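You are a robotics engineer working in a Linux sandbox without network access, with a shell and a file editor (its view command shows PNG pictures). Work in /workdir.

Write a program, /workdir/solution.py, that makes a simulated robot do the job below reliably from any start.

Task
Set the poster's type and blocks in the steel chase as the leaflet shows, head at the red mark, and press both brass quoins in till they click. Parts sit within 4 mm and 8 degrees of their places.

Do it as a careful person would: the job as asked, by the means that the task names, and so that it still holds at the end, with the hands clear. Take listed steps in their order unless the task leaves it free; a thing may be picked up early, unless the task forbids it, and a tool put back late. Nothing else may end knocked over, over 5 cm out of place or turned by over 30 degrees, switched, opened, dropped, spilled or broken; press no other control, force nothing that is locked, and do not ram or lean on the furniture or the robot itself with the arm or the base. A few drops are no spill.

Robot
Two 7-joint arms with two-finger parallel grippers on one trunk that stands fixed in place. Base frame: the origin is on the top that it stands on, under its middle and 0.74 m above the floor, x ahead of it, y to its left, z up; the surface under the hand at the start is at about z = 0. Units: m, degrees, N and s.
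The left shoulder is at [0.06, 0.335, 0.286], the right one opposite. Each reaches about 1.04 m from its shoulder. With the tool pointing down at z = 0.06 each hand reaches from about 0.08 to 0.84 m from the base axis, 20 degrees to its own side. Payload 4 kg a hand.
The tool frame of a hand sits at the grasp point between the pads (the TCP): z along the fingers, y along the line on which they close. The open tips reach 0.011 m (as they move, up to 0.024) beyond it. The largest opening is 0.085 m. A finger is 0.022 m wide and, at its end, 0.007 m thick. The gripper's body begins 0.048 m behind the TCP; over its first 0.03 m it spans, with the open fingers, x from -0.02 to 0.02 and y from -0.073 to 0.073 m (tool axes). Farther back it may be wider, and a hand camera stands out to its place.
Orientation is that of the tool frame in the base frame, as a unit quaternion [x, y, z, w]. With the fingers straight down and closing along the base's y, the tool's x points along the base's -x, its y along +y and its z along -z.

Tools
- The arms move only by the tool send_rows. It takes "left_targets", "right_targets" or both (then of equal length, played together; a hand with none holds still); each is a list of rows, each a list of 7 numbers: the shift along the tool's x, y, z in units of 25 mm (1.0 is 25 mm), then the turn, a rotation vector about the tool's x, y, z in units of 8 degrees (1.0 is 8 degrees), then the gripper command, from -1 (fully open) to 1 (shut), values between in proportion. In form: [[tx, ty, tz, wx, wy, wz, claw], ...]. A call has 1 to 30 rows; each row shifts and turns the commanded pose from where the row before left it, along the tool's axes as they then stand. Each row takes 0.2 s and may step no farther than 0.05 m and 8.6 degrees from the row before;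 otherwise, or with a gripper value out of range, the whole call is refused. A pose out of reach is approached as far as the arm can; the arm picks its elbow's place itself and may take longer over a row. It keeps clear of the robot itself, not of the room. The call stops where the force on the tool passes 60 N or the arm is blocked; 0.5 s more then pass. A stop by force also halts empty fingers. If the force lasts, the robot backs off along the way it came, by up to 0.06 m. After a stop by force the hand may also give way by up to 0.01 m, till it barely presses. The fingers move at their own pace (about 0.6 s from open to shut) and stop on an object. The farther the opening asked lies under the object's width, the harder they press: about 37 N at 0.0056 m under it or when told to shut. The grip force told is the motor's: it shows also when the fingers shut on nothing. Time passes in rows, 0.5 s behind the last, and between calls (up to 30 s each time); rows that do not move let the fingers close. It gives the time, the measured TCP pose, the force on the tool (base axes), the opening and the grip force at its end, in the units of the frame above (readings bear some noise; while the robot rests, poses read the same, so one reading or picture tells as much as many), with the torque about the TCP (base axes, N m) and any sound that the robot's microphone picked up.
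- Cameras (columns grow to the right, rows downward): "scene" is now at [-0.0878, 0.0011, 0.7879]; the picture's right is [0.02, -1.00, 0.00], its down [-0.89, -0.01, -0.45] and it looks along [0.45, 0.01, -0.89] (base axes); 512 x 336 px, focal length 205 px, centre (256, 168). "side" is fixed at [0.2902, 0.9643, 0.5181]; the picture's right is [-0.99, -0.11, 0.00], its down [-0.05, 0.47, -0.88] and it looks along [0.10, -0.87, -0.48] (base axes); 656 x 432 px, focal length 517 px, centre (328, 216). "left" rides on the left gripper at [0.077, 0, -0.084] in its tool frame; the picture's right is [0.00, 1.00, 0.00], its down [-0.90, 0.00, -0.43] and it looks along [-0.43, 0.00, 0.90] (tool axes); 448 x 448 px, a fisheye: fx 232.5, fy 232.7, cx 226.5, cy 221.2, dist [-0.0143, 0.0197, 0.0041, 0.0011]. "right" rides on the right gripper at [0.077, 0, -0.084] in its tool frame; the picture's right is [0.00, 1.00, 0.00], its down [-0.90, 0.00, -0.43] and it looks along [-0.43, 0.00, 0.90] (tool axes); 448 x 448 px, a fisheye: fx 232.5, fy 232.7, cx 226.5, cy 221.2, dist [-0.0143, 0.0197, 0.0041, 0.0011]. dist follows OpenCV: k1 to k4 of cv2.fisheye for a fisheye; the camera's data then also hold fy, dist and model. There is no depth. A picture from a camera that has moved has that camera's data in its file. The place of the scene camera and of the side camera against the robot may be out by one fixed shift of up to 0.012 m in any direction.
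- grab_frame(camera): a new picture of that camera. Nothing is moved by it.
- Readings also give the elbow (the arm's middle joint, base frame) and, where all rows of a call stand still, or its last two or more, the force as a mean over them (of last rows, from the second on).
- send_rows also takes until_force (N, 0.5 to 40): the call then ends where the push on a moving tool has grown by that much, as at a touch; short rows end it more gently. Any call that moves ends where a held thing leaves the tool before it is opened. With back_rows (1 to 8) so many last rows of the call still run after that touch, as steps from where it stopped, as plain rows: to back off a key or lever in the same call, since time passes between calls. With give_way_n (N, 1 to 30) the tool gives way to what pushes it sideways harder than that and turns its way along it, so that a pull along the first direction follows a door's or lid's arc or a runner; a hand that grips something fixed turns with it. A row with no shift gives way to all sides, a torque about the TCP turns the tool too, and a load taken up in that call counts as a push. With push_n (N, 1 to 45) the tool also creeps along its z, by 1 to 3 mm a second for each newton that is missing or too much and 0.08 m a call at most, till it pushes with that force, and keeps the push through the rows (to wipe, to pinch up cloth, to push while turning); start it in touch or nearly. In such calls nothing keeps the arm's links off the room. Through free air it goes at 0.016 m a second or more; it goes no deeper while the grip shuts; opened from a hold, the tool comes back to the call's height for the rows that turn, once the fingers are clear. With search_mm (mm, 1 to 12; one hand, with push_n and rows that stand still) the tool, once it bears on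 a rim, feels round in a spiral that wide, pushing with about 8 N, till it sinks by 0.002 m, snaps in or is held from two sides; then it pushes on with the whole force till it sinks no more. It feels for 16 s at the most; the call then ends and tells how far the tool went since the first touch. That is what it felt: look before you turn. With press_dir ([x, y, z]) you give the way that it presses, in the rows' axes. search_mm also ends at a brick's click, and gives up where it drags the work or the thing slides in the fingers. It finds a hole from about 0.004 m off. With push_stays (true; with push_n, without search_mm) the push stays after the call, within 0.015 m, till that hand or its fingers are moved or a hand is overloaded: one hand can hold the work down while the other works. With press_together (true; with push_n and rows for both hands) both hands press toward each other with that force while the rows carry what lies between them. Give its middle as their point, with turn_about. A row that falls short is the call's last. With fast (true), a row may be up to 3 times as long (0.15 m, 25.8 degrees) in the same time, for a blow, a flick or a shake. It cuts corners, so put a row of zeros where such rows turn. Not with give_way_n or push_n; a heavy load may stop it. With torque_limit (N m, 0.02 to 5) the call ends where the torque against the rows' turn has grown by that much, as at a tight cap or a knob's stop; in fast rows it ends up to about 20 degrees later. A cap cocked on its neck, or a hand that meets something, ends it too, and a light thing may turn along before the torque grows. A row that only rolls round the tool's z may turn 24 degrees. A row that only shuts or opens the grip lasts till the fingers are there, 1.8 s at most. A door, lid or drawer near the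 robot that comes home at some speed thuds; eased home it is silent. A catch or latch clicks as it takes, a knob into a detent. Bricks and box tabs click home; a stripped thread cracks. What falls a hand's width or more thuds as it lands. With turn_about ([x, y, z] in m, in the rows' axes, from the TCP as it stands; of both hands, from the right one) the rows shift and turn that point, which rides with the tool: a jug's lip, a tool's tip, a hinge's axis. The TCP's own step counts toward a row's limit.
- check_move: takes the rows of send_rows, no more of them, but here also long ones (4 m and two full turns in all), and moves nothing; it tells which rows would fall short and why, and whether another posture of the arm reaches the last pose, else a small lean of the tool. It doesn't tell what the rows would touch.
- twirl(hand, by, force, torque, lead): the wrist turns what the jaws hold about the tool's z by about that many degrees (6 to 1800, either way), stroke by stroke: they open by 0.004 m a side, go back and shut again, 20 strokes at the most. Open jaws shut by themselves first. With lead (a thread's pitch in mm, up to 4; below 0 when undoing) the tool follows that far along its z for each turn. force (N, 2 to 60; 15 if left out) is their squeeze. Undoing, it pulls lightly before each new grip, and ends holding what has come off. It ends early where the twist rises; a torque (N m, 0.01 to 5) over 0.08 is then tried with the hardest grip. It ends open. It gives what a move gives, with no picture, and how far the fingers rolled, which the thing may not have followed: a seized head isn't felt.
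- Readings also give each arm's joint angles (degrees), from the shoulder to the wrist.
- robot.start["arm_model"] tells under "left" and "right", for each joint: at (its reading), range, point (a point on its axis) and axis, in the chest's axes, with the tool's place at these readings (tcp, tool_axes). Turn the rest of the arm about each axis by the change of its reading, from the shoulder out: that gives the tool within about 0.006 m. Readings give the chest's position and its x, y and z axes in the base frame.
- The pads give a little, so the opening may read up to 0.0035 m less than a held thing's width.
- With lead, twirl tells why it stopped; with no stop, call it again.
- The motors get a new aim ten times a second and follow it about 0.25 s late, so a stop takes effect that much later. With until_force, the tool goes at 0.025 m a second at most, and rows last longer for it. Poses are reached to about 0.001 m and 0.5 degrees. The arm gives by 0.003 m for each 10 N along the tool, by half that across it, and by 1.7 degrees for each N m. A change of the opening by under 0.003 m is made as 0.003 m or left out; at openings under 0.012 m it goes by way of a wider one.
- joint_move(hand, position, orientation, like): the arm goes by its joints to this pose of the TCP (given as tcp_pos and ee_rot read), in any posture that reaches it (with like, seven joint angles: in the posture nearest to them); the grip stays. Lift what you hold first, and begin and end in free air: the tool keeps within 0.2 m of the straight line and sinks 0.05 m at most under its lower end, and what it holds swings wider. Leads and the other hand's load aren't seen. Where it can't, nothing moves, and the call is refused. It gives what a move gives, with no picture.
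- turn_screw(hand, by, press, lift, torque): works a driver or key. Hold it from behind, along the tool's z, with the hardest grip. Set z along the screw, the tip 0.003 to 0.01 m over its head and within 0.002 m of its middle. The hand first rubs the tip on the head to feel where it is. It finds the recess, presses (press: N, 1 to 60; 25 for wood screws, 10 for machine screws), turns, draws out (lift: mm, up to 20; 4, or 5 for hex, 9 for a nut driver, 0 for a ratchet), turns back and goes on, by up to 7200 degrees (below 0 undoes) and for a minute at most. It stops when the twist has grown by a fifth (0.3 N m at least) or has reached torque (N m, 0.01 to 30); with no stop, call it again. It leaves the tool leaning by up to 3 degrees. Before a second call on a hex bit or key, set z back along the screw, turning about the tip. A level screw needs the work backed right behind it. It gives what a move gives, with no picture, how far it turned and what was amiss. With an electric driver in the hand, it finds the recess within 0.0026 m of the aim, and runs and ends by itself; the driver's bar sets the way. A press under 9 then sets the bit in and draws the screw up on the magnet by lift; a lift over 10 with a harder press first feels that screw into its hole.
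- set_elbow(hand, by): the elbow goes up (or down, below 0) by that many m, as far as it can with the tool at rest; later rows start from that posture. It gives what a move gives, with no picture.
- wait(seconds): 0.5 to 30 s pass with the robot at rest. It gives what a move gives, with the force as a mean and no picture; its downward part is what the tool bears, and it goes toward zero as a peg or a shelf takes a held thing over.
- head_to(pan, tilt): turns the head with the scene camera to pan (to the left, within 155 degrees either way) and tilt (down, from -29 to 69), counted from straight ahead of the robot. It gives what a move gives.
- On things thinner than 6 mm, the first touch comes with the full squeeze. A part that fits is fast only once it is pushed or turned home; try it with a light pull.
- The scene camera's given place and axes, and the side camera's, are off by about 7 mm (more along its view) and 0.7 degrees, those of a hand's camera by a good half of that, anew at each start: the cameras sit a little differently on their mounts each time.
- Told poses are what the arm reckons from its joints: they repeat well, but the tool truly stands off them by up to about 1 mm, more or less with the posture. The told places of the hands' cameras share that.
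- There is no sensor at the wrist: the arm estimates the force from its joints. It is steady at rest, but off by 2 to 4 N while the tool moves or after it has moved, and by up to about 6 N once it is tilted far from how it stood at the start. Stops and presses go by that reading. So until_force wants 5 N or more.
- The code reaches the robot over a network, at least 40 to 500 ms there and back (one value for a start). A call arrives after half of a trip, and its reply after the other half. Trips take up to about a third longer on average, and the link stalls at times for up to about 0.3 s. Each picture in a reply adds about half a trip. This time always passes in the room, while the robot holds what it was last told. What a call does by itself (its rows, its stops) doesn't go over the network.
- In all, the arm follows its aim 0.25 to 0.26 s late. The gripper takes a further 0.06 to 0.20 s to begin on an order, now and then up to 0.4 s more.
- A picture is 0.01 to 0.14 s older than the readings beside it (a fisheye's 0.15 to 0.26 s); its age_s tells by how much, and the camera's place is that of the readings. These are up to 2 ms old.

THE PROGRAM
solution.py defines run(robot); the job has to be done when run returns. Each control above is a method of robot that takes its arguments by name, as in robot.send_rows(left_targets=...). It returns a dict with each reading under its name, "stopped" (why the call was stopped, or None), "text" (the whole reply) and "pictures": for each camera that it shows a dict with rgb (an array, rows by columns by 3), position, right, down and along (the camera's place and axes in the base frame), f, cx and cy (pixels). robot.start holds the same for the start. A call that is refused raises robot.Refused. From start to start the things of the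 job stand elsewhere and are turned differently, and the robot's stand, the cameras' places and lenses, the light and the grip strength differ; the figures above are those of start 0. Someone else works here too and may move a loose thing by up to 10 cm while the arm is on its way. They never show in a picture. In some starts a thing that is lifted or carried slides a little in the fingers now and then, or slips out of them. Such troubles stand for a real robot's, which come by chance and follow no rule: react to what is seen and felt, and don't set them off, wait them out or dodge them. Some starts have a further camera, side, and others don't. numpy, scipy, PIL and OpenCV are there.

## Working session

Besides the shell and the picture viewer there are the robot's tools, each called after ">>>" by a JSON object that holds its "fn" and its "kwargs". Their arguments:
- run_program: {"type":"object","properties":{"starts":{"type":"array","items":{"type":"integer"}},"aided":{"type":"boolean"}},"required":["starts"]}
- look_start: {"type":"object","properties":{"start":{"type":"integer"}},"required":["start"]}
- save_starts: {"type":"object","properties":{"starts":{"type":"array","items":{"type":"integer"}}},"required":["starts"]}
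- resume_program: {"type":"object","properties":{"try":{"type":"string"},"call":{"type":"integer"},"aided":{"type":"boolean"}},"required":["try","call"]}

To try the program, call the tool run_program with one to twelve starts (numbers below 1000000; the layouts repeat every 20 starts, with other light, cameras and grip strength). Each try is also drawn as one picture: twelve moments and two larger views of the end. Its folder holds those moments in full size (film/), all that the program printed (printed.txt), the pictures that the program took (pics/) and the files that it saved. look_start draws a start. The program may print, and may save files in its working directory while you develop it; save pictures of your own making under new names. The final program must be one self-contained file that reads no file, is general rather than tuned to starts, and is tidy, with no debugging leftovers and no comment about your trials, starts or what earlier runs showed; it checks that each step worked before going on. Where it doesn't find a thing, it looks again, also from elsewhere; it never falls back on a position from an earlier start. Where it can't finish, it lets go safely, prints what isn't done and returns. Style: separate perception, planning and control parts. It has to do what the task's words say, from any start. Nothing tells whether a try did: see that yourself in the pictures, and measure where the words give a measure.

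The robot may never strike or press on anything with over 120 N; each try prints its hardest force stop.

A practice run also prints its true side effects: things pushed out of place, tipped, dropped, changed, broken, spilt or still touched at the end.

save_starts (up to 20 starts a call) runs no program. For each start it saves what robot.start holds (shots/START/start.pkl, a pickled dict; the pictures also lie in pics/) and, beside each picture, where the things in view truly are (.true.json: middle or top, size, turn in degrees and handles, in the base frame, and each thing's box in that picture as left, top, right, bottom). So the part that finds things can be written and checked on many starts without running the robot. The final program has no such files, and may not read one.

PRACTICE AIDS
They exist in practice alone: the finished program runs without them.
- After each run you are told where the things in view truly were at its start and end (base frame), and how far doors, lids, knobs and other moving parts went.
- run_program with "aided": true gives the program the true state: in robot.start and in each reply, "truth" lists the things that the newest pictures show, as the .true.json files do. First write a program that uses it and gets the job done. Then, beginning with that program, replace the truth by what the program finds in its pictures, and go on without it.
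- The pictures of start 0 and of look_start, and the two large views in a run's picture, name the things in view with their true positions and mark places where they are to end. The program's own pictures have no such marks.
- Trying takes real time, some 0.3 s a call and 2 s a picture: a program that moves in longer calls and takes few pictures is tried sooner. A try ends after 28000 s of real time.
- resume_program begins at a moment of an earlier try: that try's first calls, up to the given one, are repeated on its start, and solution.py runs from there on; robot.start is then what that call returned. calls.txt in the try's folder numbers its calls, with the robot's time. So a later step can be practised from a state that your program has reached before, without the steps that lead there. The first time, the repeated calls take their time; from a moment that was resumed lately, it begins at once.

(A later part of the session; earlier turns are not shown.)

>>> {"fn": "run_program", "kwargs": {"starts": [52,53,55,58,59,60,62,68]}}

```text
start 52: the program ran to its end; ended at 1002 s after 646 calls; force stops 0; side effects: none; picture: runs/020_start52/film.png
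truly, at the start (base frame, m): steel chase middle [0.32, -0.07, 0.014], turned -90.0 degrees; wood letter p middle [0.358, 0.144, 0.018], turned 169.0 degrees; wood letter r middle [0.259, 0.146, 0.018], turned -157.0 degrees; wood letter i middle [0.186, 0.243, 0.018], turned 107.0 degrees; wood letter n middle [0.415, 0.155, 0.018], turned -97.0 degrees; wood letter t middle [0.465, 0.314, 0.018], turned 148.0 degrees; long spacing stick middle [0.43, -0.28, 0.013], turned -89.0 degrees; fern picture block middle [0.18, -0.222, 0.018], turned 90.0 degrees; short spacing stick middle [0.313, -0.384, 0.013], turned 98.0 degrees; fish picture block middle [0.199, -0.428, 0.018], turned -127.0 degrees; long spacing stick middle [0.372, -0.28, 0.013], turned -92.0 degrees; star ornament middle [0.326, 0.301, 0.018], turned -101.0 degrees; wood letter s middle [0.093, 0.08, 0.012], turned -113.0 degrees; wood letter a middle [0.397, 0.062, 0.018], turned 179.0 degrees; wood letter l middle [0.32, 0.08, 0.018], turned -93.0 degrees; wood letter e middle [0.359, 0.225, 0.018], turned 171.0 degrees
truly, at the end (base frame, m): steel chase middle [0.32, -0.069, 0.014], turned -90.0 degrees; wood letter p middle [0.399, -0.132, 0.022], turned -90.0 degrees; wood letter r middle [0.399, -0.098, 0.022], turned -90.0 degrees; wood letter i middle [0.399, -0.071, 0.022], turned -90.0 degrees; wood letter n middle [0.399, -0.042, 0.022], turned -90.0 degrees; wood letter t middle [0.399, -0.006, 0.022], turned -90.0 degrees; long spacing stick middle [0.304, -0.07, 0.017], turned -90.0 degrees; fern picture block middle [0.338, -0.112, 0.022], turned -90.0 degrees; short spacing stick middle [0.338, -0.069, 0.017], turned 90.0 degrees; fish picture block middle [0.338, -0.025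, 0.022], turned -90.0 degrees; long spacing stick middle [0.249, -0.069, 0.017], turned -90.0 degrees; star ornament middle [0.276, 0.0, 0.022], turned -90.0 degrees; wood letter s middle [0.276, -0.113, 0.022], turned -90.0 degrees; wood letter a middle [0.276, -0.08, 0.022], turned -91.0 degrees; wood letter l middle [0.277, -0.049, 0.022], turned -90.0 degrees; wood letter e middle [0.276, -0.024, 0.022], turned -90.0 degrees
The forme is set and both quoins have clicked.

start 53: the program ran to its end; ended at 860 s after 640 calls; force stops 0; side effects: none; picture: runs/020_start53/film.png
truly, at the start (base frame, m): steel chase middle [0.37, 0.03, 0.014], turned -90.0 degrees; wood letter p middle [0.37, 0.255, 0.018], turned -84.0 degrees; wood letter r middle [0.207, 0.201, 0.016], turned -41.0 degrees; wood letter i middle [0.293, 0.364, 0.018], turned -169.0 degrees; wood letter n middle [0.465, 0.255, 0.018], turned -97.0 degrees; wood letter t middle [0.443, 0.386, 0.018], turned 93.0 degrees; long spacing stick middle [0.491, -0.156, 0.013], turned 68.0 degrees; fern picture block middle [0.231, -0.158, 0.018], turned -134.0 degrees; short spacing stick middle [0.289, -0.403, 0.013], turned 19.0 degrees; fish picture block middle [0.222, -0.256, 0.018], turned 10.0 degrees; long spacing stick middle [0.422, -0.18, 0.013], turned -92.0 degrees; star ornament middle [0.539, 0.346, 0.012], turned -7.0 degrees; wood letter s middle [0.297, 0.165, 0.018], turned -166.0 degrees; wood letter a middle [0.465, 0.18, 0.018], turned -86.0 degrees; wood letter l middle [0.37, 0.18, 0.018], turned -93.0 degrees; wood letter e middle [0.37, 0.33, 0.018], turned -99.0 degrees
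truly, at the end (base frame, m): steel chase middle [0.37, 0.03, 0.014], turned -90.0 degrees; wood letter p middle [0.449, -0.034, 0.022], turned -90.0 degrees; wood letter r middle [0.449, 0.0, 0.022], turned -90.0 degrees; wood letter i middle [0.449, 0.028, 0.022], turned 90.0 degrees; wood letter n middle [0.449, 0.058, 0.022], turned -90.0 degrees; wood letter t middle [0.449, 0.094, 0.022], turned -90.0 degrees; long spacing stick middle [0.422, 0.03, 0.017], turned 90.0 degrees; fern picture block middle [0.388, -0.013, 0.022], turned -90.0 degrees; short spacing stick middle [0.388, 0.031, 0.017], turned 90.0 degrees; fish picture block middle [0.388, 0.075, 0.022], turned -90.0 degrees; long spacing stick middle [0.3, 0.031, 0.017], turned -90.0 degrees; star ornament middle [0.327, -0.038, 0.022], turned -90.0 degrees; wood letter s middle [0.327, -0.012, 0.022], turned -90.0 degrees; wood letter a middle [0.327, 0.02, 0.022], turned -90.0 degrees; wood letter l middle [0.327, 0.051, 0.022], turned -90.0 degrees; wood letter e middle [0.327, 0.076, 0.022], turned -90.0 degrees
The forme is set and both quoins have clicked.

start 55: the program ran to its end; ended at 1222 s after 794 calls; force stops 0; side effects: none; picture: runs/020_start55/film.png
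truly, at the start (base frame, m): steel chase middle [0.37, 0.03, 0.014], turned -90.0 degrees; wood letter p middle [0.37, 0.255, 0.018], turned -84.0 degrees; wood letter r middle [0.093, 0.182, 0.012], turned -128.0 degrees; wood letter i middle [0.225, 0.406, 0.018], turned -28.0 degrees; wood letter n middle [0.465, 0.255, 0.018], turned -97.0 degrees; wood letter t middle [0.432, 0.479, 0.016], turned -156.0 degrees; long spacing stick middle [0.507, -0.17, 0.013], turned 78.0 degrees; fern picture block middle [0.23, -0.136, 0.018], turned 129.0 degrees; short spacing stick middle [0.274, -0.412, 0.013], turned 16.0 degrees; fish picture block middle [0.229, -0.231, 0.018], turned 162.0 degrees; long spacing stick middle [0.422, -0.18, 0.013], turned -92.0 degrees; star ornament middle [0.545, 0.439, 0.011], turned -12.0 degrees; wood letter s middle [0.21, 0.196, 0.015], turned -170.0 degrees; wood letter a middle [0.428, 0.201, 0.018], turned 94.0 degrees; wood letter l middle [0.37, 0.18, 0.018], turned -93.0 degrees; wood letter e middle [0.407, 0.349, 0.018], turned 168.0 degrees
truly, at the end (base frame, m): steel chase middle [0.37, 0.031, 0.014], turned -90.0 degrees; wood letter p middle [0.448, -0.032, 0.022], turned -90.0 degrees; wood letter r middle [0.448, 0.002, 0.022], turned -90.0 degrees; wood letter i middle [0.448, 0.029, 0.022], turned -90.0 degrees; wood letter n middle [0.448, 0.058, 0.022], turned -90.0 degrees; wood letter t middle [0.448, 0.094, 0.022], turned -90.0 degrees; long spacing stick middle [0.421, 0.031, 0.017], turned 90.0 degrees; fern picture block middle [0.387, -0.012, 0.022], turned -90.0 degrees; short spacing stick middle [0.387, 0.032, 0.017], turned -90.0 degrees; fish picture block middle [0.387, 0.075, 0.022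], turned -90.0 degrees; long spacing stick middle [0.299, 0.03, 0.017], turned -90.0 degrees; star ornament middle [0.326, -0.038, 0.022], turned 90.0 degrees; wood letter s middle [0.326, -0.012, 0.022], turned -90.0 degrees; wood letter a middle [0.326, 0.02, 0.022], turned -90.0 degrees; wood letter l middle [0.326, 0.051, 0.022], turned -90.0 degrees; wood letter e middle [0.326, 0.076, 0.022], turned -90.0 degrees
The forme is set and both quoins have clicked.

start 58: the program ran to its end; ended at 903 s after 602 calls; force stops 0; side effects: none; picture: runs/020_start58/film.png
truly, at the start (base frame, m): steel chase middle [0.37, -0.12, 0.014], turned -90.0 degrees; wood letter p middle [0.405, 0.085, 0.018], turned 41.0 degrees; wood letter r middle [0.122, 0.021, 0.012], turned 164.0 degrees; wood letter i middle [0.271, 0.236, 0.018], turned 151.0 degrees; wood letter n middle [0.465, 0.105, 0.018], turned -97.0 degrees; wood letter t middle [0.467, 0.298, 0.018], turned 110.0 degrees; long spacing stick middle [0.48, -0.33, 0.013], turned -89.0 degrees; fern picture block middle [0.235, -0.28, 0.018], turned 104.0 degrees; short spacing stick middle [0.508, -0.563, 0.012], turned 126.0 degrees; fish picture block middle [0.294, -0.417, 0.018], turned -101.0 degrees; long spacing stick middle [0.425, -0.342, 0.013], turned 82.0 degrees; star ornament middle [0.392, 0.331, 0.016], turned 21.0 degrees; wood letter s middle [0.275, 0.03, 0.018], turned -83.0 degrees; wood letter a middle [0.482, 0.034, 0.018], turned -59.0 degrees; wood letter l middle [0.37, 0.03, 0.018], turned -93.0 degrees; wood letter e middle [0.37, 0.18, 0.018], turned -99.0 degrees
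truly, at the end (base frame, m): steel chase middle [0.37, -0.119, 0.014], turned -90.0 degrees; wood letter p middle [0.448, -0.183, 0.022], turned -90.0 degrees; wood letter r middle [0.449, -0.148, 0.022], turned -90.0 degrees; wood letter i middle [0.449, -0.121, 0.022], turned 90.0 degrees; wood letter n middle [0.449, -0.092, 0.022], turned -90.0 degrees; wood letter t middle [0.449, -0.056, 0.022], turned -90.0 degrees; long spacing stick middle [0.422, -0.12, 0.017], turned -90.0 degrees; fern picture block middle [0.387, -0.162, 0.022], turned -90.0 degrees; short spacing stick middle [0.388, -0.118, 0.017], turned -90.0 degrees; fish picture block middle [0.388, -0.075, 0.022], turned -90.0 degrees; long spacing stick middle [0.354, -0.119, 0.017], turned 90.0 degrees; star ornament middle [0.326, -0.187, 0.022], turned -90.0 degrees; wood letter s middle [0.326, -0.162, 0.022], turned -90.0 degrees; wood letter a middle [0.326, -0.13, 0.022], turned -90.0 degrees; wood letter l middle [0.327, -0.099, 0.022], turned -90.0 degrees; wood letter e middle [0.327, -0.073, 0.022], turned -90.0 degrees
The forme is set and both quoins have clicked.

start 59: the program ran to its end; ended at 1063 s after 621 calls; force stops 0; side effects: none; picture: runs/020_start59/film.png
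truly, at the start (base frame, m): steel chase middle [0.37, 0.03, 0.014], turned -90.0 degrees; wood letter p middle [0.392, 0.24, 0.018], turned 13.0 degrees; wood letter r middle [0.309, 0.263, 0.018], turned -30.0 degrees; wood letter i middle [0.067, 0.212, 0.012], turned 151.0 degrees; wood letter n middle [0.465, 0.255, 0.018], turned -97.0 degrees; wood letter t middle [0.468, 0.46, 0.018], turned 39.0 degrees; long spacing stick middle [0.48, -0.18, 0.013], turned -89.0 degrees; fern picture block middle [0.289, -0.124, 0.018], turned -57.0 degrees; short spacing stick middle [0.211, -0.34, 0.011], turned -57.0 degrees; fish picture block middle [0.222, -0.253, 0.018], turned 98.0 degrees; long spacing stick middle [0.422, -0.18, 0.013], turned -92.0 degrees; star ornament middle [0.455, 0.353, 0.018], turned -57.0 degrees; wood letter s middle [0.297, 0.199, 0.018], turned -110.0 degrees; wood letter a middle [0.475, 0.183, 0.018], turned -71.0 degrees; wood letter l middle [0.388, 0.178, 0.018], turned 156.0 degrees; wood letter e middle [0.393, 0.369, 0.018], turned 26.0 degrees
truly, at the end (base frame, m): steel chase middle [0.37, 0.03, 0.014], turned -90.0 degrees; wood letter p middle [0.448, -0.033, 0.022], turned -90.0 degrees; wood letter r middle [0.448, 0.002, 0.022], turned -90.0 degrees; wood letter i middle [0.448, 0.029, 0.022], turned -90.0 degrees; wood letter n middle [0.448, 0.058, 0.022], turned -90.0 degrees; wood letter t middle [0.449, 0.094, 0.022], turned -90.0 degrees; long spacing stick middle [0.299, 0.03, 0.017], turned -90.0 degrees; fern picture block middle [0.387, -0.013, 0.022], turned -90.0 degrees; short spacing stick middle [0.387, 0.031, 0.017], turned -90.0 degrees; fish picture block middle [0.387, 0.075, 0.022],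 turned -90.0 degrees; long spacing stick middle [0.353, 0.03, 0.017], turned -90.0 degrees; star ornament middle [0.327, 0.1, 0.022], turned -90.0 degrees; wood letter s middle [0.326, -0.013, 0.022], turned -90.0 degrees; wood letter a middle [0.326, 0.02, 0.022], turned -90.0 degrees; wood letter l middle [0.326, 0.05, 0.022], turned -90.0 degrees; wood letter e middle [0.326, 0.076, 0.022], turned -90.0 degrees
The forme is set and both quoins have clicked.

start 60: the program ran to its end; ended at 978 s after 662 calls; force stops 0; side effects: none; picture: runs/020_start60/film.png
truly, at the start (base frame, m): steel chase middle [0.37, 0.08, 0.014], turned -90.0 degrees; wood letter p middle [0.37, 0.305, 0.018], turned -84.0 degrees; wood letter r middle [0.132, 0.257, 0.012], turned -167.0 degrees; wood letter i middle [0.315, 0.372, 0.018], turned -41.0 degrees; wood letter n middle [0.465, 0.305, 0.018], turned -97.0 degrees; wood letter t middle [0.491, 0.504, 0.018], turned 44.0 degrees; long spacing stick middle [0.48, -0.13, 0.013], turned -89.0 degrees; fern picture block middle [0.216, -0.088, 0.017], turned -164.0 degrees; short spacing stick middle [0.318, -0.326, 0.013], turned -160.0 degrees; fish picture block middle [0.235, -0.192, 0.018], turned 113.0 degrees; long spacing stick middle [0.422, -0.13, 0.013], turned -92.0 degrees; star ornament middle [0.43, 0.365, 0.018], turned -36.0 degrees; wood letter s middle [0.241, 0.234, 0.018], turned -164.0 degrees; wood letter a middle [0.443, 0.224, 0.018], turned 111.0 degrees; wood letter l middle [0.37, 0.23, 0.018], turned -93.0 degrees; wood letter e middle [0.37, 0.38, 0.018], turned -99.0 degrees
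truly, at the end (base frame, m): steel chase middle [0.37, 0.08, 0.014], turned -90.0 degrees; wood letter p middle [0.449, 0.017, 0.022], turned -90.0 degrees; wood letter r middle [0.449, 0.052, 0.022], turned -90.0 degrees; wood letter i middle [0.449, 0.079, 0.022], turned -90.0 degrees; wood letter n middle [0.449, 0.108, 0.022], turned -90.0 degrees; wood letter t middle [0.449, 0.144, 0.022], turned -90.0 degrees; long spacing stick middle [0.422, 0.081, 0.017], turned -90.0 degrees; fern picture block middle [0.388, 0.037, 0.022], turned -90.0 degrees; short spacing stick middle [0.388, 0.081, 0.017], turned -90.0 degrees; fish picture block middle [0.388, 0.124, 0.022], turned -90.0 degrees; long spacing stick middle [0.3, 0.08, 0.017], turned -90.0 degrees; star ornament middle [0.327, 0.15, 0.022], turned -90.0 degrees; wood letter s middle [0.327, 0.037, 0.022], turned -90.0 degrees; wood letter a middle [0.327, 0.07, 0.022], turned -90.0 degrees; wood letter l middle [0.327, 0.1, 0.022], turned -90.0 degrees; wood letter e middle [0.327, 0.126, 0.022], turned -90.0 degrees
The forme is set and both quoins have clicked.

start 62: the program ran to its end; ended at 1036 s after 717 calls; force stops 0; side effects: none; picture: runs/020_start62/film.png
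truly, at the start (base frame, m): steel chase middle [0.37, -0.02, 0.014], turned -90.0 degrees; wood letter p middle [0.37, 0.205, 0.018], turned -84.0 degrees; wood letter r middle [0.312, 0.222, 0.018], turned -94.0 degrees; wood letter i middle [0.12, 0.118, 0.012], turned 55.0 degrees; wood letter n middle [0.496, 0.197, 0.018], turned -45.0 degrees; wood letter t middle [0.508, 0.324, 0.018], turned -96.0 degrees; long spacing stick middle [0.48, -0.23, 0.013], turned -89.0 degrees; fern picture block middle [0.28, -0.19, 0.018], turned -87.0 degrees; short spacing stick middle [0.25, -0.423, 0.013], turned -131.0 degrees; fish picture block middle [0.229, -0.325, 0.018], turned 135.0 degrees; long spacing stick middle [0.422, -0.23, 0.013], turned -92.0 degrees; star ornament middle [0.568, 0.373, 0.012], turned 168.0 degrees; wood letter s middle [0.257, 0.165, 0.018], turned -129.0 degrees; wood letter a middle [0.424, 0.114, 0.018], turned 89.0 degrees; wood letter l middle [0.37, 0.13, 0.018], turned -93.0 degrees; wood letter e middle [0.39, 0.296, 0.018], turned -59.0 degrees
truly, at the end (base frame, m): steel chase middle [0.371, -0.02, 0.014], turned -90.0 degrees; wood letter p middle [0.449, -0.082, 0.022], turned -90.0 degrees; wood letter r middle [0.449, -0.048, 0.022], turned -90.0 degrees; wood letter i middle [0.449, -0.021, 0.022], turned 90.0 degrees; wood letter n middle [0.449, 0.008, 0.022], turned -90.0 degrees; wood letter t middle [0.449, 0.044, 0.022], turned -90.0 degrees; long spacing stick middle [0.422, -0.019, 0.017], turned -90.0 degrees; fern picture block middle [0.388, -0.063, 0.022], turned -90.0 degrees; short spacing stick middle [0.388, -0.019, 0.017], turned -90.0 degrees; fish picture block middle [0.388, 0.025, 0.022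], turned -90.0 degrees; long spacing stick middle [0.3, -0.02, 0.017], turned -90.0 degrees; star ornament middle [0.327, 0.05, 0.022], turned 90.0 degrees; wood letter s middle [0.327, -0.062, 0.022], turned -90.0 degrees; wood letter a middle [0.327, -0.03, 0.022], turned -90.0 degrees; wood letter l middle [0.327, 0.001, 0.022], turned -90.0 degrees; wood letter e middle [0.327, 0.026, 0.022], turned -90.0 degrees
The forme is set and both quoins have clicked.

start 68: the program ran to its end; ended at 1014 s after 609 calls; force stops 0; side effects: none; picture: runs/020_start68/film.png
truly, at the start (base frame, m): steel chase middle [0.37, 0.08, 0.014], turned -90.0 degrees; wood letter p middle [0.37, 0.305, 0.018], turned -84.0 degrees; wood letter r middle [0.204, 0.376, 0.015], turned 25.0 degrees; wood letter i middle [0.275, 0.418, 0.018], turned -23.0 degrees; wood letter n middle [0.465, 0.305, 0.018], turned -97.0 degrees; wood letter t middle [0.564, 0.476, 0.012], turned 20.0 degrees; long spacing stick middle [0.501, -0.104, 0.013], turned 85.0 degrees; fern picture block middle [0.272, -0.074, 0.018], turned 33.0 degrees; short spacing stick middle [0.389, -0.349, 0.013], turned 30.0 degrees; fish picture block middle [0.256, -0.196, 0.018], turned -177.0 degrees; long spacing stick middle [0.422, -0.13, 0.013], turned -92.0 degrees; star ornament middle [0.411, 0.517, 0.018], turned -19.0 degrees; wood letter s middle [0.23, 0.24, 0.018], turned -78.0 degrees; wood letter a middle [0.465, 0.23, 0.018], turned -86.0 degrees; wood letter l middle [0.37, 0.23, 0.018], turned -93.0 degrees; wood letter e middle [0.422, 0.396, 0.018], turned -103.0 degrees
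truly, at the end (base frame, m): steel chase middle [0.37, 0.08, 0.014], turned -90.0 degrees; wood letter p middle [0.449, 0.018, 0.022], turned -90.0 degrees; wood letter r middle [0.449, 0.052, 0.022], turned -90.0 degrees; wood letter i middle [0.449, 0.079, 0.022], turned -90.0 degrees; wood letter n middle [0.449, 0.108, 0.022], turned -90.0 degrees; wood letter t middle [0.449, 0.144, 0.022], turned -90.0 degrees; long spacing stick middle [0.422, 0.081, 0.017], turned 90.0 degrees; fern picture block middle [0.388, 0.037, 0.022], turned -90.0 degrees; short spacing stick middle [0.388, 0.081, 0.017], turned 90.0 degrees; fish picture block middle [0.388, 0.125, 0.022], turned -90.0 degrees; long spacing stick middle [0.3, 0.08, 0.017], turned -90.0 degrees; star ornament middle [0.327, 0.15, 0.022], turned -90.0 degrees; wood letter s middle [0.327, 0.038, 0.022], turned -90.0 degrees; wood letter a middle [0.327, 0.07, 0.022], turned -90.0 degrees; wood letter l middle [0.327, 0.101, 0.022], turned -90.0 degrees; wood letter e middle [0.327, 0.126, 0.022], turned -90.0 degrees
The forme is set and both quoins have clicked.
```

```bash
cd /workdir && cp -r src bak/src_020 && ls && ls runs 2>/dev/null | tail -30; cat lg.sh; cat mk.sh; wc -l src/*.py
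```

```text
bak
base.py
cal.pkl
col.pkl
col.py
col2.py
dev.py
dump_truth.py
ed.py
lg.sh
m1.py
m2.py
m3.py
m4.pkl
m4.py
m5.py
m6.py
m7.py
met.py
mk.sh
o1.txt
o2.txt
pics
prep.py
quoins.pkl
runs
shots
show.py
solution.py
src
start0
t1.py
t10.py
t11.py
t12.py
t13.py
t14.py
t15.py
t16.py
t17.py
t2.py
t3.py
t4.py
t5.py
t6.py
t7.py
t8.py
t9.py
v
015_start42
016_start42
017_start43
017_start44
017_start45
017_start46
017_start47
017_start49
017_start50
017_start51
018_start45
018_start50
018_start52
018_start53
018_start54
018_start55
018_start56
018_start57
018_start58
018_start59
018_start60
019_start0
020_start52
020_start53
020_start55
020_start58
020_start59
020_start60
020_start62
020_start68
for d in /workdir/runs/$1*; do echo "== $(basename $d) $(grep -c SEATED $d/log.txt) seated, $(grep -c PICK $d/log.txt) picks: $(tail -2 $d/printed.txt | tr '\n' ' ' | cut -c1-150)"; grep -E "SETBACK|LOST|CAUGHT|NOROOM|NOPUSH|DRAG|EVERYWHERE|Error|check |push [1-9]|thud" $d/log.txt | grep -v "recheck.*(0\|recheck.*(1" | cut -c1-${3:-110} | head -${2:-12}; done
cd /workdir; cat src/[a-h]_*.py $@ > solution.py; python3 -c "import ast;ast.parse(open('/workdir/solution.py').read())"; wc -l solution.py
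   136 src/a_head.py
   209 src/b_things.py
   276 src/c_view.py
   451 src/d_find.py
   106 src/e_arm.py
   335 src/f_plan.py
   148 src/g_ctl.py
   350 src/h_job.py
    19 src/t_joint.py
    16 src/t_press.py
    32 src/t_survey.py
    62 src/z_dev.py
  2140 total
```

```bash
cd /workdir && sh lg.sh 020 14 130; grep -c -E "UNTWIST" runs/020*/log.txt; grep -i -E "blocked|MB" runs/020*/log.txt | cut -c1-160 | head -20
```

```text
== 020_start52 19 seated, 27 picks: The forme is set and both quoins have clicked. 
== 020_start53 19 seated, 24 picks: The forme is set and both quoins have clicked. 
314 DRAG # 235 long stick
347   push 1 from [1.3, -15.7, -0.0, -0.1, 0.0, 1.8]
== 020_start55 19 seated, 29 picks: The forme is set and both quoins have clicked. 
216 DRAG # 137 letter I
238   inspect v 35 letter I ('LOST', [0.14, 0.09])
238 EVERYWHERE # 153 ['letter I']
915 DRAG # 589 star ornament
1049 SETBACK # 684 stopped in row 5 (left hand): the held thing left the tool; the commanded pose is now the 
== 020_start58 19 seated, 24 picks: The forme is set and both quoins have clicked. 
346 SETBACK # 221 the grip is not as wide as the part
== 020_start59 19 seated, 24 picks: The forme is set and both quoins have clicked. 
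205   recheck v 27 letter I ('LOST', [0.63, 0.63])
228 SETBACK # 125 there is no clear way
886   push 1 from [1.3, -1.3, -0.5, -0.0, 0.0, -0.9]
914   check left hand would fall short: row 16, 17, 18, 19, 20, 21, 22, 23, 24, 25 (row 16: joint 4 at its end (1 is at the should
== 020_start60 19 seated, 28 picks: The forme is set and both quoins have clicked. 
143 SETBACK # 91 the fingers met something
868 SETBACK # 583 stopped in row 6 (right hand): the held thing left the tool; the commanded pose is now the
934 SETBACK # 630 stopped in row 7 (right hand): the held thing left the tool; the commanded pose is now the
== 020_start62 19 seated, 30 picks: The forme is set and both quoins have clicked. 
352 SETBACK # 239 stopped in row 4 (left hand): the held thing left the tool; the commanded pose is now the 
479   push 1 from [3.2, 0.6, -0.1, -0.0, 0.6, 0.1]
953 SETBACK # 657 stopped in row 4 (right hand): the held thing left the tool; the commanded pose is now the
== 020_start68 19 seated, 24 picks: The forme is set and both quoins have clicked. 
263 SETBACK # 157 stopped in row 5 (left hand): the arm was blocked; the commanded pose is now the measured 
runs/020_start52/log.txt:0
runs/020_start53/log.txt:0
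runs/020_start55/log.txt:0
runs/020_start58/log.txt:0
runs/020_start59/log.txt:1
runs/020_start60/log.txt:0
runs/020_start62/log.txt:0
runs/020_start68/log.txt:0
runs/020_start52/log.txt:157 SEATED # 88 letter T [0.2, -0.4, -0.0, 0.1, 0.4, 0.6] steps 3 cpu 27 MB 402
runs/020_start52/log.txt:207 SEATED # 125 letter N [0.1, -0.4, -0.2, 0.2, 0.5, -0.2] steps 4 cpu 29 MB 456
runs/020_start52/log.txt:255 SEATED # 153 letter I [0.0, -0.3, 0.1, -0.0, 0.0, -0.0] steps 3 cpu 30 MB 456
runs/020_start52/log.txt:288 SEATED # 177 letter R [-0.3, -0.5, 0.2, 0.1, -0.2, 0.7] steps 3 cpu 31 MB 456
runs/020_start52/log.txt:321 SEATED # 201 letter P [0.0, -0.8, 0.1, -0.1, 0.5, 0.3] steps 3 cpu 32 MB 456
runs/020_start52/log.txt:370 SEATED # 230 long stick [1.3, 0.2, -0.3, 0.4, -0.3, 0.1] steps 3 cpu 32 MB 456
runs/020_start52/log.txt:431 SEATED # 270 fish block [0.2, -0.7, -0.3, 0.1, -0.6, 0.2] steps 4 cpu 34 MB 473
runs/020_start52/log.txt:486 SEATED # 309 short stick [-0.2, -1.0, -0.1, 0.1, 0.1, 0.1] steps 4 cpu 36 MB 473
runs/020_start52/log.txt:542 SEATED # 346 fern block [-1.1, -0.4, -0.8, -0.1, 2.3, -0.0] steps 4 cpu 38 MB 490
runs/020_start52/log.txt:591 SEATED # 374 long stick [1.1, -0.3, -0.1, 0.4, -0.5, 0.2] steps 3 cpu 39 MB 490
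runs/020_start52/log.txt:638 SEATED # 403 star ornament [0.5, -0.6, 0.2, 0.1, -0.2, -0.3] steps 3 cpu 40 MB 490
runs/020_start52/log.txt:673 SEATED # 427 letter E [0.8, -0.9, 0.1, 0.1, 0.4, -0.0] steps 3 cpu 41 MB 490
runs/020_start52/log.txt:704 SEATED # 451 letter L [0.9, -0.0, -0.1, 0.0, 0.1, 0.4] steps 3 cpu 42 MB 490
runs/020_start52/log.txt:738 SEATED # 475 letter A [0.6, -0.8, 0.3, 0.1, -0.2, 0.3] steps 3 cpu 43 MB 490
runs/020_start52/log.txt:771 SEATED # 499 letter S [1.1, -0.9, 0.1, 0.1, 0.4, 0.3] steps 3 cpu 44 MB 490
runs/020_start52/log.txt:816 SEATED # 526 star ornament [1.7, -0.9, -0.6, -0.0, -0.3, 0.8] steps 3 cpu 45 MB 490
runs/020_start52/log.txt:849 SEATED # 550 long stick [0.1, -1.1, -0.7, 0.4, -0.1, 0.5] steps 3 cpu 46 MB 490
runs/020_start52/log.txt:925 SEATED # 597 quoin [0.9, -1.5, 0.0, 0.0, 0.1, 0.2] steps 3 cpu 51 MB 490
runs/020_start52/log.txt:992 SEATED # 641 quoin [0.9, -1.0, -0.1, 0.0, 0.1, 0.1] steps 3 cpu 54 MB 490
runs/020_start53/log.txt:136 SEATED # 89 letter T [-0.1, -0.0, -0.6, -0.2, 0.2, 0.0] steps 3 cpu 27 MB 399
```

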